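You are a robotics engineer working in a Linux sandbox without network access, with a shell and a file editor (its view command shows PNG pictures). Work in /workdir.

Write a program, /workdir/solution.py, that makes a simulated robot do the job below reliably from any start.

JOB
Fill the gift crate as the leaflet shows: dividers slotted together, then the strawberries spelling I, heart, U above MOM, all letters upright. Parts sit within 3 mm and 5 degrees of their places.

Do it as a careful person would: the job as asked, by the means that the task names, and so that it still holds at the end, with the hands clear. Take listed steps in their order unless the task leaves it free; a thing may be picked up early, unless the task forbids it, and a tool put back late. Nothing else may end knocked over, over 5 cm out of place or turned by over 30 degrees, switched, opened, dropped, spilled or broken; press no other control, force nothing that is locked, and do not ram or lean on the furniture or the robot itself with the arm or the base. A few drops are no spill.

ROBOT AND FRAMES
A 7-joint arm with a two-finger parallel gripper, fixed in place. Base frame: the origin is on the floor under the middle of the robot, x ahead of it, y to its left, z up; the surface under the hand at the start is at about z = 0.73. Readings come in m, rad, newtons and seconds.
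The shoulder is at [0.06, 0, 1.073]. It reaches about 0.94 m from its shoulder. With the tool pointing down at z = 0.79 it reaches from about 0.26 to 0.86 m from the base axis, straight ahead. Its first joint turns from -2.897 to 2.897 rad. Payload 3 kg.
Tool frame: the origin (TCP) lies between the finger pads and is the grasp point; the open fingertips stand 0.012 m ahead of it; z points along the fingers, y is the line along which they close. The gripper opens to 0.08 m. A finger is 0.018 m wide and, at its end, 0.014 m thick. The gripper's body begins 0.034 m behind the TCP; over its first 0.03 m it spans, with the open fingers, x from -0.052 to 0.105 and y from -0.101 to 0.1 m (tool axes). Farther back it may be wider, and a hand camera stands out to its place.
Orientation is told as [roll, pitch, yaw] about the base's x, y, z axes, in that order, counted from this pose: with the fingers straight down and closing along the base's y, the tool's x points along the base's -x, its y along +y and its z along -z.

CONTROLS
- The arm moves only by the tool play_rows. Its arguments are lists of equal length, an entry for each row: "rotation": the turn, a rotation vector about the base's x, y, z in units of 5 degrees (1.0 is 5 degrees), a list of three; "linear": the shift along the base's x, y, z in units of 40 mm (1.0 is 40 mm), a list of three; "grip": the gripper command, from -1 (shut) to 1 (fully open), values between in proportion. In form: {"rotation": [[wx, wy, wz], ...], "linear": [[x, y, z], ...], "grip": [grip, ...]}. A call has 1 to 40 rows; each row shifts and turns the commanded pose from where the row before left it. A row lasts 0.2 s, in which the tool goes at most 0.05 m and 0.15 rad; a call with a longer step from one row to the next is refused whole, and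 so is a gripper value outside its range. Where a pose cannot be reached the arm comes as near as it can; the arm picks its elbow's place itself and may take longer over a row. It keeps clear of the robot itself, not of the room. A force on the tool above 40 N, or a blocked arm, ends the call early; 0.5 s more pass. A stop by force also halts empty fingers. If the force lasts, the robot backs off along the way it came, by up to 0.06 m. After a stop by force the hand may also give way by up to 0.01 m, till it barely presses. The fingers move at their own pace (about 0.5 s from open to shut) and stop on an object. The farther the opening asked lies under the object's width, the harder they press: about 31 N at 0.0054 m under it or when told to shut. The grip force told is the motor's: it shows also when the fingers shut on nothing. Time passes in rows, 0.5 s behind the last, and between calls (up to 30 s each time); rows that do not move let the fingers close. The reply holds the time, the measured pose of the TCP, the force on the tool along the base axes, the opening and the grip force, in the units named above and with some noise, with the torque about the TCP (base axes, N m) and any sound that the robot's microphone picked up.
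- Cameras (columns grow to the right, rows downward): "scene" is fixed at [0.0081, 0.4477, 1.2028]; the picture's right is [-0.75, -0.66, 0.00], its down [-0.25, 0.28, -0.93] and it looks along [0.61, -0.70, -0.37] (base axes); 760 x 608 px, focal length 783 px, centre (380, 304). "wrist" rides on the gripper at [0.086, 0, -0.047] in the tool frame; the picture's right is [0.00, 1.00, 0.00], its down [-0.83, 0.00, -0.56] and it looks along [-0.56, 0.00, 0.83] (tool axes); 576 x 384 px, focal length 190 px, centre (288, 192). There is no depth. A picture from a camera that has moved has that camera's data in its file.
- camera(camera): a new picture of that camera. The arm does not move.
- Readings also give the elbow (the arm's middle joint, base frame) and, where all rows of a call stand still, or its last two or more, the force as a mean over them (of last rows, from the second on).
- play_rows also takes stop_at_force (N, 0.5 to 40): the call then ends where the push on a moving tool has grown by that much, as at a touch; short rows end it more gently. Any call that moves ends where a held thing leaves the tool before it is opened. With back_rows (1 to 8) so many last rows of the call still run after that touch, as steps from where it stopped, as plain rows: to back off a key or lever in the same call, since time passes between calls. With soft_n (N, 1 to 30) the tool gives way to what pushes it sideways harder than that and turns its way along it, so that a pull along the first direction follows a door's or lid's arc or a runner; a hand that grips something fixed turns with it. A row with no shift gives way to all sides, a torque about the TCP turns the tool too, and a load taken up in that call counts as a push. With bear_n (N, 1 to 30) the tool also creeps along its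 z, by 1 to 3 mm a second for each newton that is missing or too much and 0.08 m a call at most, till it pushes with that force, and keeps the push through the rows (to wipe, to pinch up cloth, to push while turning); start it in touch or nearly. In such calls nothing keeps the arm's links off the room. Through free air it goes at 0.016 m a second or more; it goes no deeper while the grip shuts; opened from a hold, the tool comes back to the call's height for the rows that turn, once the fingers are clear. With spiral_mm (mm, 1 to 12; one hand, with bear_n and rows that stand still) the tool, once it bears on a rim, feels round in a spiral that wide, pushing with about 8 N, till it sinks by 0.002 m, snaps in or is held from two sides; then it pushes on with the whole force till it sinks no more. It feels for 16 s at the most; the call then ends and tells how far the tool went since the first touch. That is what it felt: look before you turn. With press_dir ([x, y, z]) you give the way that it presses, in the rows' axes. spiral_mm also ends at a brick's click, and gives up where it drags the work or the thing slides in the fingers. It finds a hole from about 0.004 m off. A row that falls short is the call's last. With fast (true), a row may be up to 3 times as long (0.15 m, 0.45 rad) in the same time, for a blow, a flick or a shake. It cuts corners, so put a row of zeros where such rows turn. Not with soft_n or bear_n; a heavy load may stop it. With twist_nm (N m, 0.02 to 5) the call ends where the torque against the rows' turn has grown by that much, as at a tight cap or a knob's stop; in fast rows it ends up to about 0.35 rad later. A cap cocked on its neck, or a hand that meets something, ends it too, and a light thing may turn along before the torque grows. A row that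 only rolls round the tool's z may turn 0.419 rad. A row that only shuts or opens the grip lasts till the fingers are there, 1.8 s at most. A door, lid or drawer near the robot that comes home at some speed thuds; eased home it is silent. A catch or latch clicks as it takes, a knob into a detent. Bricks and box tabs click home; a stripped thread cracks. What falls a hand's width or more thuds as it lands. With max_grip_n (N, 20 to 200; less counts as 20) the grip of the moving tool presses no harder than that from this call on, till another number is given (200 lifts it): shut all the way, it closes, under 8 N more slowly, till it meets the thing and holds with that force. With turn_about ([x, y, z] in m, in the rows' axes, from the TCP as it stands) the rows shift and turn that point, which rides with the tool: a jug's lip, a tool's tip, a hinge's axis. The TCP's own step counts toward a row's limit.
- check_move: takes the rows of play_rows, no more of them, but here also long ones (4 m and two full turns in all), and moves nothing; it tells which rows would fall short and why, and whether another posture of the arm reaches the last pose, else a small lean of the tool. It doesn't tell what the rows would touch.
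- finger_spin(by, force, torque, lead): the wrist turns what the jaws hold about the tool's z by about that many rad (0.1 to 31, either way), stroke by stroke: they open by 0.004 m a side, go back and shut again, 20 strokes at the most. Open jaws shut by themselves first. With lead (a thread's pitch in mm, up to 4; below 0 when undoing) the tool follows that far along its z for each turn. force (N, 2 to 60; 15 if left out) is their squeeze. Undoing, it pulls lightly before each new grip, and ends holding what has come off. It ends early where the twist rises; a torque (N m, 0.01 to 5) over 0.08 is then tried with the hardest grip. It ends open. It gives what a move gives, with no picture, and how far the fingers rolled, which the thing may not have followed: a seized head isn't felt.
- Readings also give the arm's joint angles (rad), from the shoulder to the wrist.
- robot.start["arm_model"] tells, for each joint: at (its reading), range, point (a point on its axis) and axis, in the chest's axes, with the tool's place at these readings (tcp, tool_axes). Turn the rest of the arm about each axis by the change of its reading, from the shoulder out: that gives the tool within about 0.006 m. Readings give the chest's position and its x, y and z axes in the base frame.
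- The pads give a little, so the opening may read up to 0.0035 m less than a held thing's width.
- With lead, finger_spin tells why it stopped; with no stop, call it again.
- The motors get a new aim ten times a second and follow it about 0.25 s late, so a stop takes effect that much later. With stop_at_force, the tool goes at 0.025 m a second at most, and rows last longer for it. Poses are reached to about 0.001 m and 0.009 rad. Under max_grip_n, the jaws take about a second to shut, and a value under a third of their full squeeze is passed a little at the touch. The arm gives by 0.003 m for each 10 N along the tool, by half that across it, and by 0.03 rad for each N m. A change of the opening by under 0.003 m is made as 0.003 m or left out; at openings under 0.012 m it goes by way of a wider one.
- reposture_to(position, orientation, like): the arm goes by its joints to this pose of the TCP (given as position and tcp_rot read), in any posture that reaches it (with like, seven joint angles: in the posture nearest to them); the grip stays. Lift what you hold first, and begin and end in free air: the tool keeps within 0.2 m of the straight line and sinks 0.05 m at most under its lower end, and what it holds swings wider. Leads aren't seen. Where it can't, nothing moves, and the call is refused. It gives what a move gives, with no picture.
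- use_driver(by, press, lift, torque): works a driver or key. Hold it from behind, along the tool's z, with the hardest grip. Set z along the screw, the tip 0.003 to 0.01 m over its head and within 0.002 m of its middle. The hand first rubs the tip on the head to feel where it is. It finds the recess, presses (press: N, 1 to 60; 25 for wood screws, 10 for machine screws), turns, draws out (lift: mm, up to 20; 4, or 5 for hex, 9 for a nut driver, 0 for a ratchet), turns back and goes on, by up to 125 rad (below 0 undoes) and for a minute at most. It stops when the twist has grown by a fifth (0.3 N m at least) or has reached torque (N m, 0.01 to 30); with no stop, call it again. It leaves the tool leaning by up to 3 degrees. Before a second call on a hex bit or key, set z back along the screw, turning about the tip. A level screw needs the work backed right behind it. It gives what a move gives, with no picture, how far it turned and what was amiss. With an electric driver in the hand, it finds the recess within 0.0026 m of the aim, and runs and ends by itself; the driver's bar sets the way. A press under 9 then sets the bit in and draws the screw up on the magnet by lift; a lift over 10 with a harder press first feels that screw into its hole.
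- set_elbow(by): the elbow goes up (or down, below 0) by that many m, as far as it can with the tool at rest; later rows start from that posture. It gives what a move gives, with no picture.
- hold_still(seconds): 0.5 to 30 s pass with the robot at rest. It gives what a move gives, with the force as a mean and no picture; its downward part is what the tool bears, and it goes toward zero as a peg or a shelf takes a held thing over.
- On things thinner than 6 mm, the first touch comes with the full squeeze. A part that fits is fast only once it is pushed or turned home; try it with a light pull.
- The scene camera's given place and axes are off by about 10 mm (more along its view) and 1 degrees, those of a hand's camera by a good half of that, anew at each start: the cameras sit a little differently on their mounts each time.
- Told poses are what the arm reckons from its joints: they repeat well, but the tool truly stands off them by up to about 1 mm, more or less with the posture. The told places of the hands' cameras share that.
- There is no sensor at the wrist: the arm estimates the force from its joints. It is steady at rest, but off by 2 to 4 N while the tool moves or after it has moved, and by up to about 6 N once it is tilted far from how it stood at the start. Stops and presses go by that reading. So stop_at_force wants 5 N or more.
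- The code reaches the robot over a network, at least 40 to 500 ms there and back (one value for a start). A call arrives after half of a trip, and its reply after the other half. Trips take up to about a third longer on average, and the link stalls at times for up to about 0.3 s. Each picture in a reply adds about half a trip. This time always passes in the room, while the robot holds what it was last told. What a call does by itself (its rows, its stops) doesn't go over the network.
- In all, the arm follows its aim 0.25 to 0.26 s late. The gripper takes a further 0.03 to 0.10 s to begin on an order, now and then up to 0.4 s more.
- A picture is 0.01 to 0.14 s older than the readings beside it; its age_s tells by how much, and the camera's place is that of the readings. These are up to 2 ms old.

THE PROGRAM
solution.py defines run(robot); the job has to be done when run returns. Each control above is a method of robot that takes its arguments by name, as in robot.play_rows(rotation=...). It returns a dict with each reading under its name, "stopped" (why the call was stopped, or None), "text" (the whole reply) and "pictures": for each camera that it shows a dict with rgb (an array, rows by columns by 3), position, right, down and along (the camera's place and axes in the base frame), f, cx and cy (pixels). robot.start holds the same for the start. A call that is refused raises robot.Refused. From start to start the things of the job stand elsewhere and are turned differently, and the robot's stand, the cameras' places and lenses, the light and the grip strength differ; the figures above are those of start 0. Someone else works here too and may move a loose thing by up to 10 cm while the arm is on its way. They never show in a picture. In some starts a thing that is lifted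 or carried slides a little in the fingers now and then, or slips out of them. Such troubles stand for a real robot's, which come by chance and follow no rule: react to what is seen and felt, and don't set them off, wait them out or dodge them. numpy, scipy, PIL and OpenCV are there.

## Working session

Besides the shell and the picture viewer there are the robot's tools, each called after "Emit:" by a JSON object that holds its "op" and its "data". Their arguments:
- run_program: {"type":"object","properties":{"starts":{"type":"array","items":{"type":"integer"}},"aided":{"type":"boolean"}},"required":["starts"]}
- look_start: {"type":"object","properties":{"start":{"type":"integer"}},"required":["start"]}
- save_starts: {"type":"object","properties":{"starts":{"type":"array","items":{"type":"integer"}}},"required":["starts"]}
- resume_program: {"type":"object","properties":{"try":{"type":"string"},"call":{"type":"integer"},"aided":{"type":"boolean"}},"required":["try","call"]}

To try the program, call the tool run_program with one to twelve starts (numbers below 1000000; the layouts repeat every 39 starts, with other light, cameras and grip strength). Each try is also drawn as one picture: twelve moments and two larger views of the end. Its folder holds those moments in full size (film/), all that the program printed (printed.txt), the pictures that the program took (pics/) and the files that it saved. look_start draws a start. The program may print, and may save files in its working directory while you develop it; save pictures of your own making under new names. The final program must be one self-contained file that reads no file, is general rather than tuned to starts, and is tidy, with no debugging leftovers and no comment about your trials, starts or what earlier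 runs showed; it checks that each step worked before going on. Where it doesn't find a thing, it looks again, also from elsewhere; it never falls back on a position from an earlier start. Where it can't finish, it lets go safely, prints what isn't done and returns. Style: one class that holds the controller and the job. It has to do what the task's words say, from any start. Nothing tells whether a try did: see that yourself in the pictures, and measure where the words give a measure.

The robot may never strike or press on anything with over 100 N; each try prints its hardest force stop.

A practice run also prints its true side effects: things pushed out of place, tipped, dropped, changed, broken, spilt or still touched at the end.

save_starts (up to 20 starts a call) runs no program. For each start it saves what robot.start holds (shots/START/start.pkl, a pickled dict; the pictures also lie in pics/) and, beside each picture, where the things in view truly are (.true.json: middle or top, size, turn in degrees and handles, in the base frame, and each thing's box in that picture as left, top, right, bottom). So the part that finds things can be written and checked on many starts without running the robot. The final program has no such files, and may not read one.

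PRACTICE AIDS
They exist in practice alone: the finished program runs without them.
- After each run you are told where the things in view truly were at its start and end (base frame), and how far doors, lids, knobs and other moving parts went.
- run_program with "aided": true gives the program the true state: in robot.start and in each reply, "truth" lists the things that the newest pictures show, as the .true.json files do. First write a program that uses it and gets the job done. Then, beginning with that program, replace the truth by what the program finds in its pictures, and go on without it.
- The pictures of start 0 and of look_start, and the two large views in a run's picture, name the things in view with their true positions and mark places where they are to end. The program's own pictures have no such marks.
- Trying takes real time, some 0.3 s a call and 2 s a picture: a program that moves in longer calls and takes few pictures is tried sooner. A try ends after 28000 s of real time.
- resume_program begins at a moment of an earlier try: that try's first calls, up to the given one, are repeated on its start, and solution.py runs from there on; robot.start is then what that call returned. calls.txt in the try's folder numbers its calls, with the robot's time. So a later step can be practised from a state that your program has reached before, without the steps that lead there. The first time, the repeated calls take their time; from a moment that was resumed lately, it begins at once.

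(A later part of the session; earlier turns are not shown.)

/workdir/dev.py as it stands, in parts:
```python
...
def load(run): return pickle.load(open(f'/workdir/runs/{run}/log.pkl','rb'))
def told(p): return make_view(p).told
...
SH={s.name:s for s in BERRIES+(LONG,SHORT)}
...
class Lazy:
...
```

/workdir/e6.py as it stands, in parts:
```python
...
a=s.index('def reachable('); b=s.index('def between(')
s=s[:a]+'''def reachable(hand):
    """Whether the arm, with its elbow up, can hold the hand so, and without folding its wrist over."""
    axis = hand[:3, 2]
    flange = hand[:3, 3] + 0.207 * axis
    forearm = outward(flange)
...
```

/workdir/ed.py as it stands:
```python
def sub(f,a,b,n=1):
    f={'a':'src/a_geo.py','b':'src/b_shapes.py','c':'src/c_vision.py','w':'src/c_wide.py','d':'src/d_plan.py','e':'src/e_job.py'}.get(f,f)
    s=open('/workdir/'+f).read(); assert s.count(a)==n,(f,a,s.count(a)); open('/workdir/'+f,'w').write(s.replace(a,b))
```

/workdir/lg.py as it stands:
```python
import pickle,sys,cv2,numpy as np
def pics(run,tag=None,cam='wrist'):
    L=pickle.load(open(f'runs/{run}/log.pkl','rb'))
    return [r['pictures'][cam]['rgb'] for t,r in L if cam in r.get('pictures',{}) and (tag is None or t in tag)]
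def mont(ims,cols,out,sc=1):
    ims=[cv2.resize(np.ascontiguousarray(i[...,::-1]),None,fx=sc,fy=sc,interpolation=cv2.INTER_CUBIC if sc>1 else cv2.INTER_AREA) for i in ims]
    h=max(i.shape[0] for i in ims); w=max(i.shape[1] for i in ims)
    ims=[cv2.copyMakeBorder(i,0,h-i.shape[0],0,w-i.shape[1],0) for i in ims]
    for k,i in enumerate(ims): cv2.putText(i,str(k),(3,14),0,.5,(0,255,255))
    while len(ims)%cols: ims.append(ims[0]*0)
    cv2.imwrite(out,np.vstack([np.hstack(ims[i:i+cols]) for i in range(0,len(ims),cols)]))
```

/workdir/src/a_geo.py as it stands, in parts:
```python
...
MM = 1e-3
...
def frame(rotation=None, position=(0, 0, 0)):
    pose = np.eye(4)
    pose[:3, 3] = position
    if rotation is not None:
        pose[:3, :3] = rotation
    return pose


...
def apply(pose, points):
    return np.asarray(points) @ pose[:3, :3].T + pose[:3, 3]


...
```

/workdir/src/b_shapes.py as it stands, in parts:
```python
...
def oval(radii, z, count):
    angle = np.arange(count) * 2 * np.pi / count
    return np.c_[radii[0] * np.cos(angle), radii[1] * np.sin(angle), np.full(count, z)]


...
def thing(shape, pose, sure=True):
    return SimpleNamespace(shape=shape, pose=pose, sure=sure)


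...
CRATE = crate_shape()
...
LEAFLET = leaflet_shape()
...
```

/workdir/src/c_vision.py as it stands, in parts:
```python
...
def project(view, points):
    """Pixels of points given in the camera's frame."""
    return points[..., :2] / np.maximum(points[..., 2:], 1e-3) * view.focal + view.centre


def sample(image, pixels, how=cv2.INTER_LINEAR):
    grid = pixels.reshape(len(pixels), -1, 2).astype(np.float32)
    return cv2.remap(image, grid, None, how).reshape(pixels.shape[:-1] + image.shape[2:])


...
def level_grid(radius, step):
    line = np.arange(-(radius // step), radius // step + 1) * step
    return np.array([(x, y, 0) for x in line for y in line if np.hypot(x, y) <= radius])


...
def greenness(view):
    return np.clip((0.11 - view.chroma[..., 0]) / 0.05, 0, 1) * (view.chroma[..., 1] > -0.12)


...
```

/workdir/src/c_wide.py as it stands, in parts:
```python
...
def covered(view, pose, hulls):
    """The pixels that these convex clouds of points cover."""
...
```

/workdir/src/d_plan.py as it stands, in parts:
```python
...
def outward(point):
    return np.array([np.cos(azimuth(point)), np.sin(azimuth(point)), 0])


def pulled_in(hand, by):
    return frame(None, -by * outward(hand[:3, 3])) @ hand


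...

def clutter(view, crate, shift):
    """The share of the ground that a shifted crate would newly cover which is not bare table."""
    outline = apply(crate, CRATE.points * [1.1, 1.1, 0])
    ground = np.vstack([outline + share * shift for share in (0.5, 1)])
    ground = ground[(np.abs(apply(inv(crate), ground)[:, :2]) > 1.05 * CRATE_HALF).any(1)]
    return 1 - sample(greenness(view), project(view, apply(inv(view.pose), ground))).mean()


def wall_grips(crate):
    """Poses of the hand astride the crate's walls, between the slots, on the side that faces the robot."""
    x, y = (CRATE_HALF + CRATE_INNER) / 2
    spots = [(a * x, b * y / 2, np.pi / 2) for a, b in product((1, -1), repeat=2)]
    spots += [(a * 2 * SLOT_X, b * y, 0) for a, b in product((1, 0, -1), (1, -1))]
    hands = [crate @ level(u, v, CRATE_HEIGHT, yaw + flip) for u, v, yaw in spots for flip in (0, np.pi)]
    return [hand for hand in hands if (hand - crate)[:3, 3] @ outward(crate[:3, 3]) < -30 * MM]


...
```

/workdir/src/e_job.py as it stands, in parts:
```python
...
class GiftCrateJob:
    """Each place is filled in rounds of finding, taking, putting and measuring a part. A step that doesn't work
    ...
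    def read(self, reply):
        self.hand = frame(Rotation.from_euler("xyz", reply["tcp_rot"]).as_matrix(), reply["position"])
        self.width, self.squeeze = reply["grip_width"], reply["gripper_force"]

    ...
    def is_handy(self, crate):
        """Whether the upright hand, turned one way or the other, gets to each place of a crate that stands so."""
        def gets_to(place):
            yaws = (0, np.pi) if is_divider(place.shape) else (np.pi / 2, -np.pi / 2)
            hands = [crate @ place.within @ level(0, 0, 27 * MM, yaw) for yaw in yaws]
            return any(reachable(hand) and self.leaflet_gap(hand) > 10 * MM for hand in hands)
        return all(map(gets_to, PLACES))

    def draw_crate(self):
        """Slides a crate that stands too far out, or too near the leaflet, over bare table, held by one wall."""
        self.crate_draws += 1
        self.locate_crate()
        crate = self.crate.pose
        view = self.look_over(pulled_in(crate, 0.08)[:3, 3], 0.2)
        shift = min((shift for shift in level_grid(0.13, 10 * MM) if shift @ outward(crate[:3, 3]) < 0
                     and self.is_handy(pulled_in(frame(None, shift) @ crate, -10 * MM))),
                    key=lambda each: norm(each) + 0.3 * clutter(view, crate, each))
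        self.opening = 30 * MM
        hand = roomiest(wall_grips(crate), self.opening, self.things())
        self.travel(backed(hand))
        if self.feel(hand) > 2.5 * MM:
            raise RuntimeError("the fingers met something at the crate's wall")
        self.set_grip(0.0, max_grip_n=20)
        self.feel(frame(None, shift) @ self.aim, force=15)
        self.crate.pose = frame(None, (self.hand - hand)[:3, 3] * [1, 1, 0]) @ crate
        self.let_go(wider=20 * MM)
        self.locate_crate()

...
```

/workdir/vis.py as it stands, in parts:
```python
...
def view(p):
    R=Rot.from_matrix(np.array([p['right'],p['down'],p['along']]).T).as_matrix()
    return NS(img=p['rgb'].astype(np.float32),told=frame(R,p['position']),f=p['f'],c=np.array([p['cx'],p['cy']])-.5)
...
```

Emit:
{"op": "run_program", "data": {"starts": [35,14,21,15,22,29], "aided": true}}

```text
start 35: the program ran to its end; ended at 625 s after 265 calls; force stops 0; side effects: none; picture: runs/059_start35/film.png
truly, at the start (base frame, m): gift crate middle [0.517, 0.517, 0.745], turned -36.0 degrees; long divider middle [0.365, 0.711, 0.75], turned -45.0 degrees; short divider middle [0.308, 0.655, 0.75], turned -45.0 degrees; short divider middle [0.337, 0.683, 0.75], turned -45.0 degrees; white letter strawberry middle [0.721, 0.279, 0.753], turned -29.0 degrees; red heart strawberry middle [0.594, 0.271, 0.749], turned -98.0 degrees; pink letter strawberry middle [0.672, 0.433, 0.752], turned -35.0 degrees; brown letter strawberry middle [0.724, 0.385, 0.753], turned -55.0 degrees; beige letter strawberry middle [0.775, 0.338, 0.753], turned -21.0 degrees; brown letter strawberry middle [0.67, 0.327, 0.753], turned -38.0 degrees
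truly, at the end (base frame, m): gift crate middle [0.548, 0.551, 0.745], turned -36.0 degrees; long divider middle [0.548, 0.551, 0.748], turned -36.0 degrees; short divider middle [0.571, 0.535, 0.748], turned -126.0 degrees; short divider middle [0.526, 0.568, 0.748], turned -126.0 degrees; white letter strawberry middle [0.523, 0.612, 0.755], turned -36.0 degrees; red heart strawberry middle [0.569, 0.579, 0.755], turned -35.0 degrees; pink letter strawberry middle [0.616, 0.547, 0.754], turned -36.0 degrees; brown letter strawberry middle [0.484, 0.558, 0.755], turned -36.0 degrees; beige letter strawberry middle [0.528, 0.525, 0.755], turned -35.0 degrees; brown letter strawberry middle [0.575, 0.492, 0.755], turned -36.0 degrees; crate leaflet middle [0.701, 0.697, 0.863], turned -51.0 degrees; baking tray middle [0.696, 0.355, 0.735], turned -43.0 degrees; divider rack middle [0.336, 0.683, 0.738], turned -45.0 degrees
pushed 45 mm, r 0.734
The crate is filled.
draws 0
ERR -0,0,0/0 1,-0,0/0 1,-0,0/0 -0,-0,0/0 1,-0,0/1 1,2,0/0 0,1,0/0 -1,0,0/1 1,1,0/0
calls 265 pics 85 cpu 96

start 14: the program ran to its end; ended at 796 s after 388 calls; force stops 0; side effects: none; picture: runs/059_start14/film.png
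truly, at the start (base frame, m): gift crate middle [0.715, -0.168, 0.745], turned 4.0 degrees; long divider middle [0.761, 0.095, 0.75], turned -90.0 degrees; short divider middle [0.681, 0.095, 0.75], turned -90.0 degrees; short divider middle [0.721, 0.095, 0.75], turned -90.0 degrees; white letter strawberry middle [0.697, -0.465, 0.753], turned -76.0 degrees; red heart strawberry middle [0.696, -0.365, 0.753], turned 2.0 degrees; pink letter strawberry middle [0.778, -0.325, 0.752], turned -82.0 degrees; brown letter strawberry middle [0.777, -0.395, 0.753], turned -102.0 degrees; beige letter strawberry middle [0.777, -0.464, 0.753], turned -68.0 degrees; brown letter strawberry middle [0.617, -0.328, 0.749], turned -56.0 degrees
truly, at the end (base frame, m): gift crate middle [0.754, -0.176, 0.745], turned 4.0 degrees; long divider middle [0.754, -0.177, 0.748], turned -176.0 degrees; short divider middle [0.726, -0.179, 0.748], turned -86.0 degrees; short divider middle [0.782, -0.175, 0.748], turned -86.0 degrees; white letter strawberry middle [0.812, -0.209, 0.755], turned -175.0 degrees; red heart strawberry middle [0.757, -0.211, 0.755], turned -176.0 degrees; pink letter strawberry middle [0.7, -0.216, 0.754], turned -175.0 degrees; brown letter strawberry middle [0.697, -0.147, 0.755], turned -176.0 degrees; beige letter strawberry middle [0.751, -0.144, 0.755], turned -176.0 degrees; brown letter strawberry middle [0.807, -0.14, 0.755], turned -175.0 degrees; crate leaflet middle [0.994, -0.063, 0.863], turned -90.0 degrees; baking tray middle [0.736, -0.395, 0.735], turned -90.0 degrees; divider rack middle [0.717, 0.095, 0.738], turned -90.0 degrees
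pushed 70 mm, r 0.747
The crate is filled.
draws 1
ERR 0,1,0/0 1,0,0/0 1,-0,0/0 0,2,0/1 -1,0,0/0 1,1,0/1 1,1,0/1 1,1,0/0 -1,0,0/0
calls 388 pics 115 cpu 124

start 21: the program ran to its end; ended at 746 s after 333 calls; force stops 0; side effects: none; picture: runs/059_start21/film.png
truly, at the start (base frame, m): gift crate middle [0.741, 0.025, 0.745], turned -7.0 degrees; long divider middle [0.811, 0.256, 0.75], turned -80.0 degrees; short divider middle [0.733, 0.242, 0.75], turned -80.0 degrees; short divider middle [0.772, 0.249, 0.75], turned -80.0 degrees; white letter strawberry middle [0.754, -0.292, 0.753], turned -80.0 degrees; red heart strawberry middle [0.663, -0.184, 0.749], turned -10.0 degrees; pink letter strawberry middle [0.844, -0.159, 0.752], turned -86.0 degrees; brown letter strawberry middle [0.839, -0.229, 0.753], turned -106.0 degrees; beige letter strawberry middle [0.834, -0.298, 0.753], turned -72.0 degrees; brown letter strawberry middle [0.759, -0.222, 0.753], turned -89.0 degrees; divider rack middle [0.772, 0.249, 0.738], turned -80.0 degrees
truly, at the end (base frame, m): gift crate middle [0.789, 0.003, 0.745], turned -8.0 degrees; long divider middle [0.789, 0.002, 0.748], turned 172.0 degrees; short divider middle [0.761, 0.006, 0.748], turned -98.0 degrees; short divider middle [0.816, -0.002, 0.748], turned -99.0 degrees; white letter strawberry middle [0.739, 0.047, 0.755], turned -8.0 degrees; red heart strawberry middle [0.795, 0.037, 0.755], turned -7.0 degrees; pink letter strawberry middle [0.85, 0.029, 0.754], turned -8.0 degrees; brown letter strawberry middle [0.839, -0.038, 0.755], turned -8.0 degrees; beige letter strawberry middle [0.784, -0.03, 0.755], turned -9.0 degrees; brown letter strawberry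 middle [0.73, -0.023, 0.755], turned -7.0 degrees; crate leaflet middle [1.051, 0.033, 0.863], turned -98.0 degrees; baking tray middle [0.797, -0.225, 0.735], turned -94.0 degrees; divider rack middle [0.773, 0.25, 0.738], turned -80.0 degrees
pushed 100 mm, r 0.782
berry M: it is no longer where it was
The crate is filled.
draws 1
ERR 0,-1,0/0 -1,0,0/0 -1,1,0/-1 0,2,0/0 1,-0,0/1 1,-1,0/0 1,-1,0/1 -0,-0,0/-1 -1,-1,0/0
calls 333 pics 104 cpu 160

start 15: the program ran to its end; ended at 545 s after 277 calls; force stops 0; side effects: none; picture: runs/059_start15/film.png
truly, at the start (base frame, m): gift crate middle [0.638, -0.136, 0.745], turned -30.0 degrees; long divider middle [0.661, 0.095, 0.75], turned -90.0 degrees; short divider middle [0.581, 0.095, 0.75], turned -90.0 degrees; short divider middle [0.621, 0.095, 0.75], turned -90.0 degrees; white letter strawberry middle [0.598, -0.464, 0.753], turned -76.0 degrees; red heart strawberry middle [0.513, -0.307, 0.749], turned -91.0 degrees; pink letter strawberry middle [0.678, -0.325, 0.752], turned -82.0 degrees; brown letter strawberry middle [0.678, -0.395, 0.753], turned -102.0 degrees; beige letter strawberry middle [0.678, -0.464, 0.753], turned -68.0 degrees; brown letter strawberry middle [0.598, -0.395, 0.753], turned -85.0 degrees
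truly, at the end (base frame, m): gift crate middle [0.644, -0.154, 0.745], turned -31.0 degrees; long divider middle [0.644, -0.154, 0.748], turned 149.0 degrees; short divider middle [0.668, -0.168, 0.748], turned -121.0 degrees; short divider middle [0.62, -0.14, 0.748], turned -121.0 degrees; white letter strawberry middle [0.614, -0.096, 0.755], turned -31.0 degrees; red heart strawberry middle [0.663, -0.124, 0.755], turned -30.0 degrees; pink letter strawberry middle [0.71, -0.152, 0.754], turned -32.0 degrees; brown letter strawberry middle [0.58, -0.154, 0.755], turned -31.0 degrees; beige letter strawberry middle [0.628, -0.182, 0.755], turned -31.0 degrees; brown letter strawberry middle [0.676, -0.211, 0.755], turned -31.0 degrees; crate leaflet middle [0.902, -0.14, 0.863], turned -90.0 degrees; baking tray middle [0.636, -0.395, 0.735], turned -90.0 degrees; divider rack middle [0.622, 0.095, 0.738], turned -90.0 degrees
pushed 45 mm, r 0.638
The crate is filled.
draws 1
ERR 0,0,0/0 -0,-0,0/0 0,0,0/0 0,-1,0/0 1,1,0/1 -0,1,0/-1 1,0,0/0 1,1,0/0 1,1,0/0
calls 277 pics 84 cpu 88

start 22: the program ran to its end; ended at 887 s after 443 calls; force stops 0; side effects: none; picture: runs/059_start22/film.png
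truly, at the start (base frame, m): gift crate middle [0.446, 0.487, 0.745], turned -125.0 degrees; long divider middle [0.342, 0.672, 0.75], turned -51.0 degrees; short divider middle [0.28, 0.622, 0.75], turned -51.0 degrees; short divider middle [0.311, 0.647, 0.75], turned -51.0 degrees; white letter strawberry middle [0.7, 0.226, 0.753], turned -37.0 degrees; red heart strawberry middle [0.658, 0.296, 0.753], turned 43.0 degrees; pink letter strawberry middle [0.674, 0.385, 0.752], turned -43.0 degrees; brown letter strawberry middle [0.718, 0.331, 0.753], turned -63.0 degrees; beige letter strawberry middle [0.762, 0.277, 0.753], turned -29.0 degrees; brown letter strawberry middle [0.588, 0.205, 0.749], turned -79.0 degrees; divider rack middle [0.311, 0.647, 0.738], turned -51.0 degrees
truly, at the end (base frame, m): gift crate middle [0.475, 0.503, 0.745], turned -129.0 degrees; long divider middle [0.476, 0.503, 0.748], turned -129.0 degrees; short divider middle [0.494, 0.525, 0.748], turned -39.0 degrees; short divider middle [0.458, 0.482, 0.748], turned -39.0 degrees; white letter strawberry middle [0.412, 0.482, 0.755], turned 51.0 degrees; red heart strawberry middle [0.448, 0.527, 0.755], turned 52.0 degrees; pink letter strawberry middle [0.484, 0.569, 0.754], turned 52.0 degrees; brown letter strawberry middle [0.466, 0.44, 0.755], turned 52.0 degrees; beige letter strawberry middle [0.501, 0.483, 0.755], turned 53.0 degrees; brown letter strawberry middle [0.536, 0.527, 0.755], turned 52.0 degrees; crate leaflet middle [0.664, 0.65, 0.863], turned -49.0 degrees; divider rack middle [0.303, 0.651, 0.738], turned -51.0 degrees; baking tray middle [0.686, 0.305, 0.735], turned -51.0 degrees
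pushed 60 mm, r 0.683
short divider: it is no longer where it was
The crate is filled.
draws 2
ERR 1,-1,0/0 -0,-1,0/0 -1,-1,0/0 0,1,0/0 2,1,0/1 1,-0,0/1 1,0,0/1 1,0,0/2 1,1,0/1
calls 443 pics 140 cpu 141

start 29: the program ran to its end; ended at 736 s after 309 calls; force stops 0; side effects: none; picture: runs/059_start29/film.png
truly, at the start (base frame, m): gift crate middle [0.532, 0.474, 0.745], turned 141.0 degrees; long divider middle [0.398, 0.691, 0.75], turned -22.0 degrees; short divider middle [0.369, 0.617, 0.75], turned -22.0 degrees; short divider middle [0.383, 0.654, 0.75], turned -22.0 degrees; white letter strawberry middle [0.77, 0.228, 0.753], turned -136.0 degrees; red heart strawberry middle [0.688, 0.298, 0.753], turned -65.0 degrees; pink letter strawberry middle [0.731, 0.371, 0.752], turned 35.0 degrees; brown letter strawberry middle [0.794, 0.306, 0.753], turned -57.0 degrees; beige letter strawberry middle [0.843, 0.257, 0.753], turned -23.0 degrees; brown letter strawberry middle [0.684, 0.193, 0.75], turned 133.0 degrees
truly, at the end (base frame, m): gift crate middle [0.568, 0.509, 0.745], turned 141.0 degrees; long divider middle [0.568, 0.509, 0.748], turned -39.0 degrees; short divider middle [0.546, 0.527, 0.748], turned -129.0 degrees; short divider middle [0.59, 0.492, 0.748], turned -129.0 degrees; white letter strawberry middle [0.547, 0.571, 0.755], turned -38.0 degrees; red heart strawberry middle [0.591, 0.537, 0.755], turned -38.0 degrees; pink letter strawberry middle [0.634, 0.502, 0.754], turned -39.0 degrees; brown letter strawberry middle [0.504, 0.519, 0.755], turned -38.0 degrees; beige letter strawberry middle [0.548, 0.483, 0.755], turned -38.0 degrees; brown letter strawberry middle [0.59, 0.448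, 0.755], turned -38.0 degrees; crate leaflet middle [0.718, 0.641, 0.863], turned -42.0 degrees; divider rack middle [0.383, 0.654, 0.738], turned -22.0 degrees; baking tray middle [0.764, 0.277, 0.735], turned -45.0 degrees
pushed 55 mm, r 0.725
berry M: it slipped out of the fingers
The crate is filled.
draws 0
ERR 0,0,0/0 0,0,0/0 1,0,0/0 1,-0,0/1 0,1,0/1 -0,1,0/0 -0,0,0/1 1,0,0/1 -1,-1,0/1
calls 309 pics 99 cpu 145
```

```bash
cd /workdir && cat tr.sh; grep -v '^ *#' runs/059_start22/trace.txt | cut -c1-170 | grep -v 'feel\|let_go\|plan_grip\|enclose\|settle' | head -130
```

```text
#!/bin/bash
# tr.sh RUN FROM COUNT : condensed trace
python - "$@" <<'P'
import sys,re
run=sys.argv[1]; a=int(sys.argv[2]); n=int(sys.argv[3]); out=[]; pic=0; call=0
for l in open(f'/workdir/runs/{run}/trace.txt'):
    l=l.strip(); m=re.match(r'#(\d+)',l)
    if m: call=m[1]
    if 'PIC' in l: pic=l.split()[-1]; continue
    if m and ('stopped' not in l and 'DEV' not in l and 'REACH' not in l or 'changed by' in l): continue
    if re.match(r'(look_around|= \(?view|feel|settle|examine|find_in|aim_at|let_go|take|locate_crate|see_table|back_off|= <|= True$|see_leaflet|= Noneleaf)',l): continue
    if l.startswith('see_crate') and 'True' in l and len(sys.argv)<5: continue
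    if l.startswith('= ') and 'TRUTH' not in l and '<' in l: continue
    if l.startswith('!!') and out and out[-1].split(': ')[-1]==l[:150].split(': ')[-1]: continue
    l=re.sub(r'^(plan_grip|see_part|is_seated|see_held|see_crate)\(.*?\) = ',r'\1 ',l); l=re.sub(r'(\d)\.\d(?=[ >])',r'\1',l).replace(' divider','').replace('berry ','').replace('RuntimeError','')
    if l.startswith('see_berries') or l.startswith('see_div'): l=re.sub(r' y-?\d+ t\d+>','>',l).replace('(view) = None','')
    out.append(f'{call}/{pic} '+l[:150])
print(len(out)); print('\n'.join(out[a:a+n]))
P
prepare()
  see_crate(view) = True crate<448.9 485.3 727.7 y54.3 t0.2> q0.96
  see_leaflet()
    locate_crate()
      see_crate(view) = True crate<446.9 488.3 728.5 y54.2 t0.2> q0.98
    = view
  = Noneleaflet<595.1 585.1 730.0 y-48.4 t0.0>
  calibrate()
  = None[-2.0, -0.6, -1.4, -0.1, 0.3, -0.2]
  see_leaflet()
    locate_crate()
      see_crate(view) = True crate<446.4 487.0 729.6 y54.6 t0.0> q0.97
    = view
  = Noneleaflet<594.7 583.7 730.0 y-48.4 t0.0>
  see_table()
= -0.0003
= -0.0001
run()
  fill(0)
    prepare()
      see_crate(view) = True crate<486.7 532.2 727.7 y54.0 t0.3> q0.95
      see_leaflet()
        locate_crate()
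          see_crate(view) = True crate<484.4 534.7 728.6 y54.0 t0.3> q0.97
        = view
      = Noneleaflet<596.7 589.4 730.0 y-50.4 t0.0>
      calibrate()
      = None[-1.6, -0.1, -1.5, 0.0, 0.2, -0.1]
      see_leaflet()
        locate_crate()
          see_crate(view) = True crate<484.3 533.7 729.9 y54.3 t0.1> q0.97
        = view
      = Noneleaflet<596.7 588.2 730.0 y-50.5 t0.0>
      see_table()
    draw_crate()
      locate_crate()
        see_crate(view) = True crate<484.2 533.6 729.9 y54.2 t0.1> q0.96
      = view
      = 0.0000
      = -0.0000
      locate_crate()
        see_crate(view) = True crate<445.1 534.0 729.9 y53.8 t0.1> q0.97
      = view
    search_for(long divider)
      locate_crate()
        see_crate(view) = True crate<445.0 534.0 729.8 y53.8 t0.1> q0.96
      = view
      see_dividers(view) = None (long divider<334.1 675.7 737.6 y129.2 t0.1> q0.81, short divider<303.4 650.3 737.6 y129.0 t0.1> q0.91, short divider<272.2 625.1 737.6 y1
      see_dividers(view) = None (long divider<333.9 674.9 738.4 y129.1 t0.1> q0.91, short divider<303.0 649.8 738.5 y129.1 t0.0> q0.91, short divider<272.0 624.6 738.5 y1
    is_seated(long divider<333.9 674.9 738.4 y129.1 t0.1> q0.91, 0, 1.0000) = False off 178.3mm 75.3deg rel [48.0, 173.0, 2.6, 75.3]
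    take(long divider<333.9 674.9 738.4 y129.1 t0.1> q0.91, <445.0 534.0 735.8 y53.8 t0.1>)
        see_part(view, long divider<333.9 674.9 738.4 y129.1 t0.1> q0.91) = long divider<333.7 675.1 738.6 y129.1 t0.0> q1.00 TRUTH d[0.7, 0.1, 0.6] tilt0 dyaw0
        = 0.0004
      = faces c0 o22 <335.6 672.7 762.6 y129.1 t0.0>
      grip(long divider<333.7 675.1 738.6 y129.1 t0.0> q0.91, faces c0 o22 <335.6 672.7 762.6 y129.1 t0.0>)
    insert_divider(0)
      aim_at(0)
        see_held(view) = long divider<445.0 533.9 767.4 y53.3 t0.3> q1.00 inhand [3.9, 0.6, -24.4, -0.1, 0.2, -0.2] TRUTH d[0.1, -0.1, 0.4] tilt0 dyaw0
        see_crate(view) = True crate<445.1 534.2 730.1 y53.7 t0.1> q0.96
      = <443.3 530.7 760.5 y53.9 t0.1>
      = 0.0016
    examine(long divider<445.1 534.2 736.1 y53.7 t0.1>)
      look_around([0.445, 0.534, 0.748], 0.1100)
      = (view, view, view)
      find_in((view, view, view), long divider<445.1 534.2 736.1 y53.7 t0.1>, 0.0300)
        see_crate(view) = True crate<447.6 535.9 730.2 y53.4 t0.1> q0.96
      = long divider<446.8 535.5 736.9 y53.4 t0.8> q0.94 TRUTH d[-0.1, 0.4, 0.9] tilt0 dyaw-1
    = long divider<446.8 535.5 736.9 y53.4 t0.8> q0.94
    is_seated(long divider<446.8 535.5 736.9 y53.4 t0.8> q0.94, 0, 1.0000) = True off 0.6mm 0.8deg rel [-0.6, 0.4, 0.5, 0.0]
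  = True
  fill(1)
    is_seated(short divider<303.0 649.8 738.5 y129.1 t0.0> q0.91, 1, 1.0000) = False off 182.1mm 14.2deg rel [184.0, -33.2, 2.2, -14.2]
    take(short divider<303.0 649.8 738.5 y129.1 t0.0> q0.91, <430.8 513.3 736.4 y143.3 t0.2>)
        see_part(view, short divider<303.0 649.8 738.5 y129.1 t0.0> q0.91) = short divider<303.3 650.6 738.6 y129.0 t0.1> q1.00 TRUTH d[0.3, 0.6, 0.6] tilt0 dyaw-0
        = 0.0001
      = faces c0 o22 <292.6 663.8 762.6 y129.0 t0.1>
      grip(short divider<303.3 650.6 738.6 y129.0 t0.1> q0.91, faces c0 o22 <292.6 663.8 762.6 y129.0 t0.1>)
    insert_divider(1)
      aim_at(1)
        see_held(view) = short divider<430.0 513.6 768.6 y143.1 t0.2> q0.91 inhand [-16.9, 0.6, -23.7, -0.1, 0.1, -0.2] TRUTH d[-0.0, -0.3, 0.6] tilt0 dyaw0
        see_crate(view) = True crate<447.4 535.7 730.5 y53.4 t0.1> q0.91
      = <417.5 523.8 760.2 y143.6 t0.2>
      = 0.0153
    examine(short divider<428.6 515.0 750.9 y143.6 t0.3>)
      look_around([0.429, 0.515, 0.763], 0.1100)
      = (view, view, view)
      find_in((view, view, view), short divider<428.6 515.0 750.9 y143.6 t0.3>, 0.0300)
        see_crate(view) = True crate<446.8 537.0 730.1 y52.6 t0.1> q0.93
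      = short divider<424.2 518.0 736.6 y142.6 t0.8> q0.92 TRUTH d[-4.8, 4.1, 0.6] tilt0 dyaw-0
    = short divider<424.2 518.0 736.6 y142.6 t0.8> q0.92
    is_seated(short divider<424.2 518.0 736.6 y142.6 t0.8> q0.92, 1, 1.0000) = False off 1.6mm 0.6deg rel [6.4, 0.6, 0.3, -0.1]
    take(short divider<424.2 518.0 736.6 y142.6 t0.8> q0.92, <429.7 514.6 736.4 y142.7 t0.2>)
        see_part(view, short divider<424.2 518.0 736.6 y142.6 t0.8> q0.92) = short divider<424.2 518.0 736.6 y142.6 t0.8> q0.92 TRUTH d[-4.8, 4.1, 0.6] tilt0 dyaw-0
        = -0.0004
      = faces c0 o22 <410.7 528.6 760.5 y142.6 t0.8>
      grip(short divider<424.2 518.0 736.6 y142.6 t0.8> q0.92, faces c0 o22 <410.7 528.6 760.5 y142.6 t0.8>)
      see_crate(view) = True crate<446.5 536.5 730.5 y52.4 t0.1> q0.95
    insert_divider(1)
      aim_at(1)
        see_held(view) = short divider<429.4 515.0 769.0 y142.5 t0.3> q0.86 inhand [-17.0, 0.7, -23.4, -0.1, 0.1, -0.1] TRUTH d[-4.7, 4.1, 1.0] tilt0 dyaw-1
        see_crate(view) = True crate<449.2 534.5 730.6 y52.9 t0.1> q0.91
      = <419.1 523.0 760.0 y143.0 t0.1>
      = 0.0119
    examine(short divider<431.3 514.7 747.6 y143.0 t0.4>)
      look_around([0.431, 0.515, 0.76], 0.1100)
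      = (view, view, view)
      find_in((view, view, view), short divider<431.3 514.7 747.6 y143.0 t0.4>, 0.0300)
        see_crate(view) = True crate<450.4 535.0 730.1 y52.5 t0.1> q0.92
      = short divider<435.1 512.6 748.1 y142.9 t7.9> q0.76 TRUTH d[-4.2, 3.6, -1.1] tilt10 dyaw-0
    = short divider<435.1 512.6 748.1 y142.9 t7.9> q0.76
    is_seated(short divider<435.1 512.6 748.1 y142.9 t7.9> q0.76, 1, 1.0000) = False off 11.7mm 7.9deg rel [-1.4, -0.9, 11.7, 0.4]
    take(short divider<435.1 512.6 748.1 y142.9 t7.9> q0.76, <433.4 512.7 736.3 y142.5 t0.1>)
        see_part(view, short divider<435.1 512.6 748.1 y142.9 t7.9> q0.76) = short divider<435.1 512.6 748.1 y142.9 t7.9> q0.76 TRUTH d[-4.2, 3.6, -1.1] tilt10 dyaw-0
        = -0.0001
      = faces c0 o22 <419.1 524.8 769.5 y142.9 t7.9>
      grip(short divider<435.1 512.6 748.1 y142.9 t7.9> q0.76, faces c0 o22 <419.1 524.8 769.5 y142.9 t7.9>)
      see_crate(view) = True crate<450.5 535.4 730.3 y52.5 t0.1> q0.94
    insert_divider(1)
      aim_at(1)
        see_held(view) = short divider<434.0 513.4 768.8 y142.5 t0.1> q0.88 inhand [-17.4, 0.7, -23.3, -0.1, 0.0, -0.3] TRUTH d[-3.1, 3.4, 0.8] tilt2 dyaw-0
        see_crate(view) = True crate<450.5 535.6 730.3 y52.5 t0.1> q0.95
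      = <420.0 524.5 759.6 y142.8 t0.1>
      = 0.0127
    examine(short divider<431.8 515.1 748.1 y142.4 t0.3>)
      look_around([0.432, 0.515, 0.76], 0.1100)
      = (view, view, view)
      find_in((view, view, view), short divider<431.8 515.1 748.1 y142.4 t0.3>, 0.0300)
        see_crate(view) = True crate<449.6 537.2 730.0 y51.9 t0.1> q0.90
      = short divider<433.3 515.0 749.1 y142.4 t7.8> q0.77 TRUTH d[-4.8, 4.1, -0.1] tilt10 dyaw-1
    = short divider<433.3 515.0 749.1 y142.4 t7.8> q0.77
```

Emit:
{"op": "look_start", "data": {"start": 201}}

```text
time: 0.0
position: [0.3815, 0.1461, 1.0251]
tcp_rot: [0.0, 0.0, 0.0]
force: [0.0, 0.0, 0.0]
wrist_torque: [0.0, 0.0, 0.0]
grip_width: 0.0799
gripper_force: 0.1
joint angles: [0.408, -0.557, 0.019, 2.738, 0.012, 0.958, 0.417]
elbow: [-0.0301, -0.0368, 1.3851]
chest position: [-0.0001, -0.0002, 1.0731]
chest axes: [[1.0, 0.0, 0.0], [0.0, 1.0, 0.0], [0.0, 0.0, 1.0]]
pictures: runs/060_start201/pics/000_scene.png, runs/060_start201/pics/000_wrist.png
```

```bash
cd /workdir && ./tr.sh 059_start22 30 75; grep -n 'stop\|F\[' runs/059_start22/trace.txt | sed -n 38,52p | cut -c1-200
```

```text
263
80/29 is_seated False off 182.1mm 14.2deg rel [184.0, -33.2, 2.2, -14.2]
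80/29 plan_grip faces c0 o22 <292 662 762 y129 t0>
80/29 enclose(short<303 649 738 y129 t0> q0.91, <430 513 736 y143 t0>)
80/29 plan_grip faces c0 o22 <292 662 762 y129 t0>
82/30 see_part short<303 650 738 y129 t0> q1.00 TRUTH d[0.3, 0.6, 0.6] tilt0 dyaw-0
82/30 plan_grip faces c0 o22 <292 663 762 y129 t0>
85/30 = 0.0001
85/30 grip(short<303 650 738 y129 t0> q0.91, faces c0 o22 <292 663 762 y129 t0>)
87/30 insert_divider(1)
89/31 see_held short<430 513 768 y143 t0> q0.91 inhand [-16.9, 0.6, -23.7, -0.1, 0.1, -0.2] TRUTH d[-0.0, -0.3, 0.6] tilt0 dyaw0
91/31 = 0.0153
99/34 = short<424 518 736 y142 t0> q0.92 TRUTH d[-4.8, 4.1, 0.6] tilt0 dyaw-0
99/34 is_seated False off 1.6mm 0.6deg rel [6.4, 0.6, 0.3, -0.1]
99/34 plan_grip faces c0 o22 <410 528 760 y142 t0>
99/34 enclose(short<424 518 736 y142 t0> q0.92, <429 514 736 y142 t0>)
99/34 plan_grip faces c0 o22 <410 528 760 y142 t0>
101/35 see_part short<424 518 736 y142 t0> q0.92 TRUTH d[-4.8, 4.1, 0.6] tilt0 dyaw-0
101/35 plan_grip faces c0 o22 <410 528 760 y142 t0>
104/35 = -0.0004
104/35 grip(short<424 518 736 y142 t0> q0.92, faces c0 o22 <410 528 760 y142 t0>)
107/36 insert_divider(1)
109/37 see_held short<429 515 769 y142 t0> q0.86 inhand [-17.0, 0.7, -23.4, -0.1, 0.1, -0.1] TRUTH d[-4.7, 4.1, 1.0] tilt0 dyaw-1
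111/37 = 0.0119
119/40 = short<435 512 748 y142 t7> q0.76 TRUTH d[-4.2, 3.6, -1.1] tilt10 dyaw-0
119/40 is_seated False off 11.7mm 7.9deg rel [-1.4, -0.9, 11.7, 0.4]
119/40 plan_grip faces c0 o22 <419 524 769 y142 t7>
119/40 enclose(short<435 512 748 y142 t7> q0.76, <433 512 736 y142 t0>)
119/40 plan_grip faces c0 o22 <419 524 769 y142 t7>
121/41 see_part short<435 512 748 y142 t7> q0.76 TRUTH d[-4.2, 3.6, -1.1] tilt10 dyaw-0
121/41 plan_grip faces c0 o22 <419 524 769 y142 t7>
124/41 = -0.0001
124/41 grip(short<435 512 748 y142 t7> q0.76, faces c0 o22 <419 524 769 y142 t7>)
127/42 insert_divider(1)
129/43 see_held short<434 513 768 y142 t0> q0.88 inhand [-17.4, 0.7, -23.3, -0.1, 0.0, -0.3] TRUTH d[-3.1, 3.4, 0.8] tilt2 dyaw-0
131/43 = 0.0127
139/46 = short<433 515 749 y142 t7> q0.77 TRUTH d[-4.8, 4.1, -0.1] tilt10 dyaw-1
139/46 is_seated False off 12.7mm 7.8deg rel [-0.9, -0.6, 12.8, 0.4]
139/46 plan_grip faces c0 o22 <417 527 770 y142 t7>
139/46 enclose(short<433 515 749 y142 t7> q0.77, <432 515 736 y142 t0>)
139/46 plan_grip faces c0 o22 <417 527 770 y142 t7>
141/47 see_part short<433 515 749 y142 t7> q0.77 TRUTH d[-4.8, 4.1, -0.1] tilt10 dyaw-1
141/47 plan_grip faces c0 o22 <417 527 770 y142 t7>
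144/47 = 0.0001
144/47 grip(short<433 515 749 y142 t7> q0.77, faces c0 o22 <417 527 770 y142 t7>)
147/48 insert_divider(1)
149/49 see_held short<434 514 768 y142 t4> q0.74 inhand [-19.0, 0.7, -23.5, -0.0, 4.3, -0.1] TRUTH d[-4.1, 3.6, 0.7] tilt2 dyaw0
151/49 = 0.0112
159/52 = short<433 516 748 y141 t7> q0.74 TRUTH d[-4.6, 3.4, -1.1] tilt10 dyaw-0
159/52 is_seated False off 11.7mm 7.1deg rel [-0.9, -0.7, 11.7, 0.4]
159/52 plan_grip faces c0 o22 <418 528 769 y141 t7>
159/52 enclose(short<433 516 748 y141 t7> q0.74, <432 516 736 y141 t0>)
159/52 plan_grip faces c0 o22 <418 528 769 y141 t7>
161/53 see_part short<433 516 748 y141 t7> q0.74 TRUTH d[-4.6, 3.4, -1.1] tilt10 dyaw-0
161/53 plan_grip faces c0 o22 <418 528 769 y141 t7>
164/53 = 0.0001
164/53 grip(short<433 516 748 y141 t7> q0.74, faces c0 o22 <418 528 769 y141 t7>)
167/54 insert_divider(1)
169/55 see_held short<432 516 768 y140 t0> q0.74 inhand [-17.0, 0.7, -23.6, -0.0, 0.2, -0.5] TRUTH d[-3.7, 3.3, 0.4] tilt3 dyaw-0
171/55 = 0.0117
179/58 = short<434 516 747 y141 t6> q0.74 TRUTH d[-2.2, 2.1, -1.3] tilt10 dyaw-0
179/58 is_seated False off 11.5mm 6.4deg rel [-0.9, 0.1, 11.5, 0.5]
179/58 plan_grip faces c0 o22 <419 528 769 y141 t6>
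179/58 enclose(short<434 516 747 y141 t6> q0.74, <434 516 736 y141 t0>)
179/58 plan_grip faces c0 o22 <419 528 769 y141 t6>
181/59 see_part short<434 516 747 y141 t6> q0.74 TRUTH d[-2.2, 2.1, -1.3] tilt10 dyaw-0
181/59 plan_grip faces c0 o22 <419 528 769 y141 t6>
184/59 = 0.0001
184/59 grip(short<434 516 747 y141 t6> q0.74, faces c0 o22 <419 528 769 y141 t6>)
187/60 insert_divider(1)
189/61 see_held short<435 515 769 y140 t4> q0.68 inhand [-17.8, 0.7, -22.9, -0.0, 4.3, -0.3] TRUTH d[-2.2, 2.2, 1.1] tilt3 dyaw-0
191/61 = 0.0017
199/64 = short<435 517 736 y141 t0> q0.96 TRUTH d[-0.2, -0.2, 0.6] tilt0 dyaw0
199/64 is_seated True off 0.4mm 0.2deg rel [-0.7, -0.0, 0.4, 0.0]
199/64 fill(2)
199/64 is_seated False off 203.4mm 12.0deg rel [193.9, 75.5, 2.3, -12.0]
126:        #64 t148 play_rows rows 2 -> [335.2, 672.8, 810.4] y129.2 w21.8 gf0 F[-1.0, -2.0, 0.0]  
127:        #65 t150 play_rows rows 2 -> [336.5, 673.4, 792.0] y129.2 w21.8 gf0 F[-1.0, 1.0, 0.0]  
129:          #66 t152 play_rows rows 8 -> [336.3, 672.6, 763.0] y129.2 w21.8 gf0 F[1.0, 1.0, 0.0]  
133:        #67 t153 play_rows rows 2 -> [336.2, 672.6, 763.1] y129.2 w3.1 gf34 F[0.0, 1.0, 0.0]  
134:      #68 t154 play_rows rows 4 -> [336.4, 673.2, 774.9] y129.2 w3.1 gf34 F[0.0, 1.0, -1.0]  
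137:        #69 t158 play_rows rows 14 -> [442.9, 530.5, 791.9] y53.5 w3.1 gf34 F[-1.0, -2.0, 2.0]  
142:      #71 t160 play_rows rows 2 -> [444.6, 532.0, 798.7] y54.0 w3.1 gf34 F[-2.0, -0.0, 1.0]  
144:        #72 t164 play_rows rows 15 -> [444.9, 531.9, 761.1] y53.5 w3.1 gf34 F[1.0, 0.0, 3.0]  
147:        #73 t165 play_rows rows 2 -> [444.9, 531.8, 759.6] y53.5 w15.1 gf0 F[1.0, 1.0, 1.0]  
148:        #74 t166 play_rows rows 5 -> [444.7, 531.4, 807.6] y53.5 w15.1 gf0 F[-2.0, 1.0, 0.0]  
151:        #75 t170 play_rows rows 13 -> [445.2, 534.7, 840.1] y-25.4 w79.9 gf0 F[0.0, -0.0, 0.0]  
153:        #77 t174 play_rows rows 14 -> [444.5, 534.7, 839.7] y59.3 w79.9 gf0 F[-1.0, 1.0, 1.0]  
155:        #79 t177 play_rows rows 14 -> [444.3, 535.0, 840.2] y144.3 w79.9 gf0 F[-2.0, -2.0, 1.0]  
170:        #81 t181 play_rows rows 9 -> [292.5, 662.8, 810.6] y128.9 w22.1 gf0 F[0.0, 1.0, 0.0]  
174:        #83 t183 play_rows rows 2 -> [292.6, 663.7, 810.5] y128.9 w22.1 gf0 F[0.0, 1.0, 1.0]  
```

View /workdir/runs/060_start201/pics/000_scene.png

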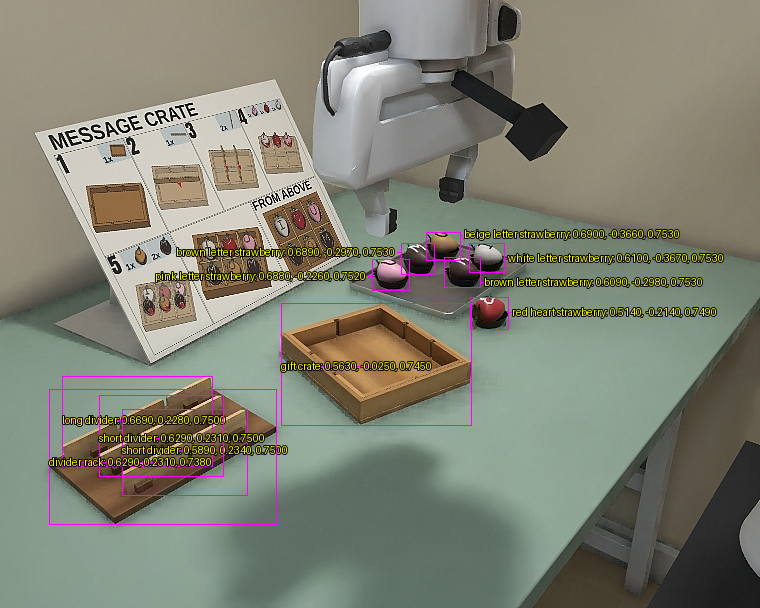

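```bash
cd /workdir && grep -n -A14 'draw_crate' runs/059_start22/trace.txt | grep 'PIC\|draw' ; grep -n -A14 'draw_crate' runs/059_start14/trace.txt | grep 'PIC\|draw'; cat > t42.py <<'E'
from dev import *
import sys
out=[]
for run,k in (('059_start22',int(sys.argv[1])),('059_start14',int(sys.argv[2]))):
    V=Lazy(load(run)); v=V[k]; crate=v.state['crate']
    im=cv2.resize(v.image.astype(np.uint8),None,fx=1,fy=1); g=(greenness(v)*255).astype(np.uint8)
    print(run,[round(float(clutter(v,crate,s)),2) for s in oval((.04,.04),0,12)])
    for s in oval((.04,.04),0,12)[[6,7,8]]:
        for q in project(v,apply(inv(v.pose),apply(crate,CRATE.points*[1.1,1.1,0])+s)): cv2.circle(im,tuple(q.astype(int)),1,(255,0,255),-1)
    out.append(np.hstack([im,np.dstack([g]*3)]))
cv2.imwrite('v/a.png',np.vstack(out)[...,::-1])
E
```

```text
83:    draw_crate()
86-        #47 PIC 20
90-      #49 PIC 21
493:    draw_crate()
496-        #220 PIC 70
500-      #222 PIC 71
83:    draw_crate()
86-        #47 PIC 20
90-      #49 PIC 21
```

```bash
cd /workdir && python t42.py 21 21
```

```text
059_start22 [0.6, 0.73, 0.84, 0.54, 0.48, 0.31, 0.08, 0.11, 0.37, 0.12, 0.05, 0.29]
059_start14 [0.78, 0.49, 0.39, 0.2, 0.0, 0.01, 0.22, 0.44, 0.45, 0.62, 0.8, 0.94]
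```

View /workdir/v/a.png

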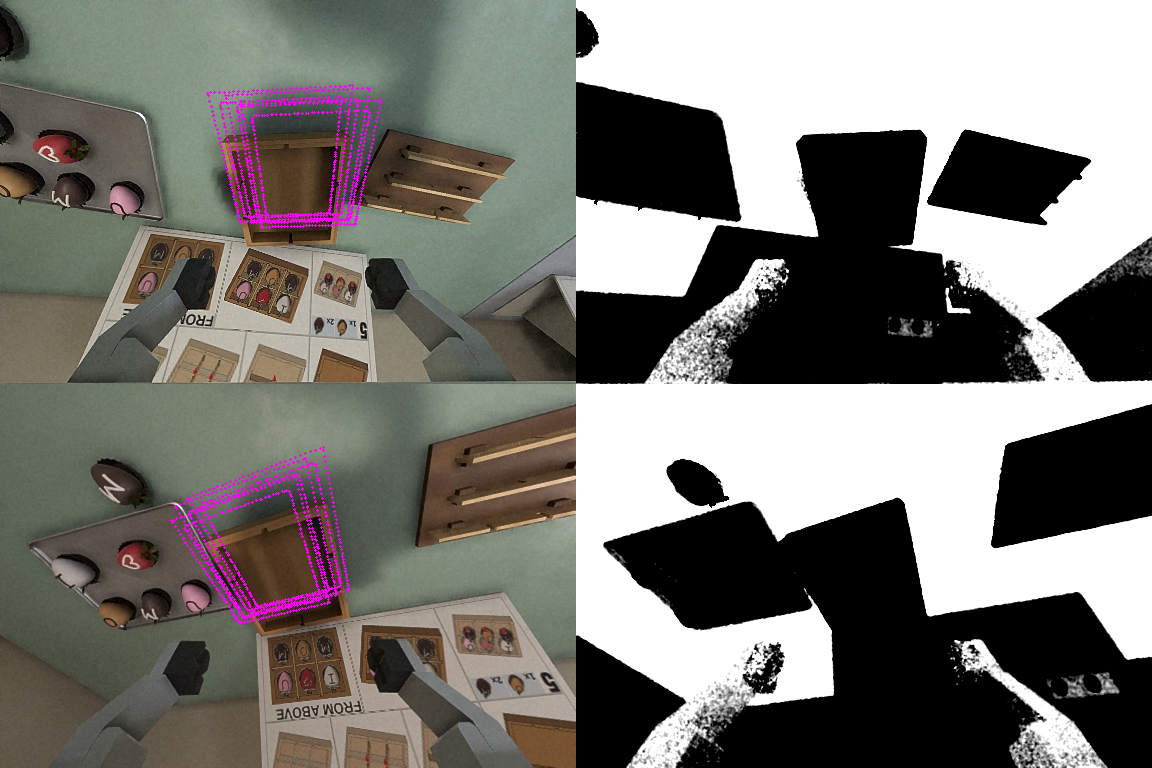

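```bash
cd /workdir && cat > p61.py <<'E'
from ed import sub
s=open('src/d_plan.py').read()
a=s.index('def clutter('); b=s.index('def wall_grips(')
s=s[:a]+'''def clearest_shift(view, crate, shifts):
    """Of these level shifts of the crate, the shortest that keeps it on bare table, with some room around it."""
    own = cv2.dilate(covered(view, crate, [CRATE.points]).astype(np.float32), np.ones((7, 7)))
    free, outline = np.maximum(greenness(view), own), apply(crate, CRATE.points * [1.2, 1.2, 0])

    def cost(shift):
        ground = np.vstack([outline + share * shift for share in (0.7, 1)])
        return norm(shift) - 2 * sample(free, project(view, apply(inv(view.pose), ground))).mean()
    return min(shifts, key=cost)


'''+s[b:]
open('src/d_plan.py','w').write(s)
sub('e','''        shift = min((shift for shift in level_grid(0.13, 10 * MM) if shift @ outward(crate[:3, 3]) < 0
                     and self.is_handy(pulled_in(frame(None, shift) @ crate, -10 * MM))),
                    key=lambda each: norm(each) + 0.3 * clutter(view, crate, each))
''','''        shift = clearest_shift(view, crate, [
            shift for shift in level_grid(0.13, 10 * MM)
            if shift @ outward(crate[:3, 3]) < 0 and self.is_handy(pulled_in(frame(None, shift) @ crate, -15 * MM))])
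''')
E
PYTHONPATH=. python p61.py; cat > t42.py <<'E'
from dev import *
for run,k in (('059_start22',21),('059_start22',71),('059_start14',21),('059_start21',21),('059_start15',21)):
    v=Lazy(load(run))[k]; crate=v.state['crate']
    j=GiftCrateJob.__new__(GiftCrateJob); j.leaflet=thing(LEAFLET,v.state['leaflet']); t=time.time()
    S=[s for s in level_grid(.13,.01) if s@outward(crate[:3,3])<0 and j.is_handy(pulled_in(frame(None,s)@crate,-.015))]
    print(run,len(S),clearest_shift(v,crate,S)*1e3,-outward(crate[:3,3]).round(2),time.time()-t)
E
python t42.py; ls runs/*/log.pkl | wc -l; ls runs/*/log.pkl | cut -d/ -f2 | cut -d_ -f1 | uniq -c | tr '\n' ' '; cat t30.py | head -40; df -h /workdir | tail -1
```

```text
059_start22 173 [-30. -30.   0.] [-0.62 -0.78 -0.  ] 3.1548800468444824
059_start22 220 [-10. -20.   0.] [-0.59 -0.81 -0.  ] 3.318009853363037
059_start14 155 [-40.   0.   0.] [-0.97  0.24 -0.  ] 2.60449481010437
059_start21 98 [-70.  20.   0.] [-1.   -0.03 -0.  ] 2.005333662033081
059_start15 166 [-40.   0.   0.] [-0.97  0.23 -0.  ] 2.847364902496338
138
      1 004       1 005       1 007       1 008       4 010       1 011       1 012       1 013       1 014       1 015       1 016       1 021       1 022       1 023       1 024      10 025       1 026       5 027       6 028      10 029      12 030      12 031       1 032       1 033      12 034      12 043      10 044       1 045       1 046       1 047       1 048       1 049       1 050       1 051       1 052       1 053       1 054       1 055      10 056       1 058       6 059 from dev import *
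from PIL import Image
import sys
L=load(sys.argv[1]); V=Lazy(L); a=[int(x) for x in sys.argv[2:]]
ims=[crop(V[k],[],apply(V[k].hand,[0,0,-.02]),55,4) for k in a]
Image.fromarray(np.vstack([np.hstack(ims[k:k+4]) for k in range(0,len(ims),4)])).save('v/a.png')
/dev/vda        252G   15G   68G  18% /
```

```bash
cd /workdir && cat > t43.py <<'E'
# collect divider cases with truth
from dev import *
import gc
finds=[];helds=[]
def slim(v): return dict(rgb=v.image.astype(np.uint8),told=v.told,pose=v.pose,focal=v.focal,centre=v.centre,hand=v.hand,w=v.state['width'])
for f in sorted(glob.glob('runs/*/log.pkl')):
    run=f.split('/')[1]
    if int(run[:3]) not in (30,31,34,43,44,59): continue
    L=load(run); V=Lazy(L); P=V.P
    def tru(k,name,p):
        c=[t for q in P[max(0,k-2):k+1][::-1] for t in q.get('truth') or [] if t['name']==name]
        return min(c,key=lambda t:round(norm(t['centre']-p)/.02)) if c else None
    for t,r in L:
        if t=='find' and 'divider' in r['guess'][0] and r['radius']<.05:
            k=r['pic']-1; sh=SH[r['guess'][0]]; T=tru(k,sh.name,apply(r['pose'],sh.middle))
            if T and norm(T['centre']-apply(r['pose'],sh.middle))<.02:
                finds.append(dict(run=run,k=k,pics=[(P[i]['pictures']['wrist'],P[i]['state']) for i in (k-2,k-1,k)],nominal=V.nominal,r=r,T=T))
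    for k,q in enumerate(P):
        h=q['state']['held']
        if h and 'divider' in h[0] and q['state']['width']<.007 and q.get('truth'):
            hand=told(q['pictures']['wrist'])@inv(V.nominal); p=apply(hand@h[1],SH[h[0]].middle)
            T=[t for t in q['truth'] if t['name']==h[0] and norm(t['centre']-p)<.015]
            if T: helds.append(dict(run=run,k=k,pics=[(q['pictures']['wrist'],q['state'])],nominal=V.nominal,T=T[0]))
    del L,V,P; gc.collect()
print(len(finds),len(helds)); pickle.dump((finds,helds),open('divs.pkl','wb'))
E
python t43.py; ls -la divs.pkl
```

```text
220 217
-rw-r--r-- 1 agent agent 582754356 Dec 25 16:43 divs.pkl
```

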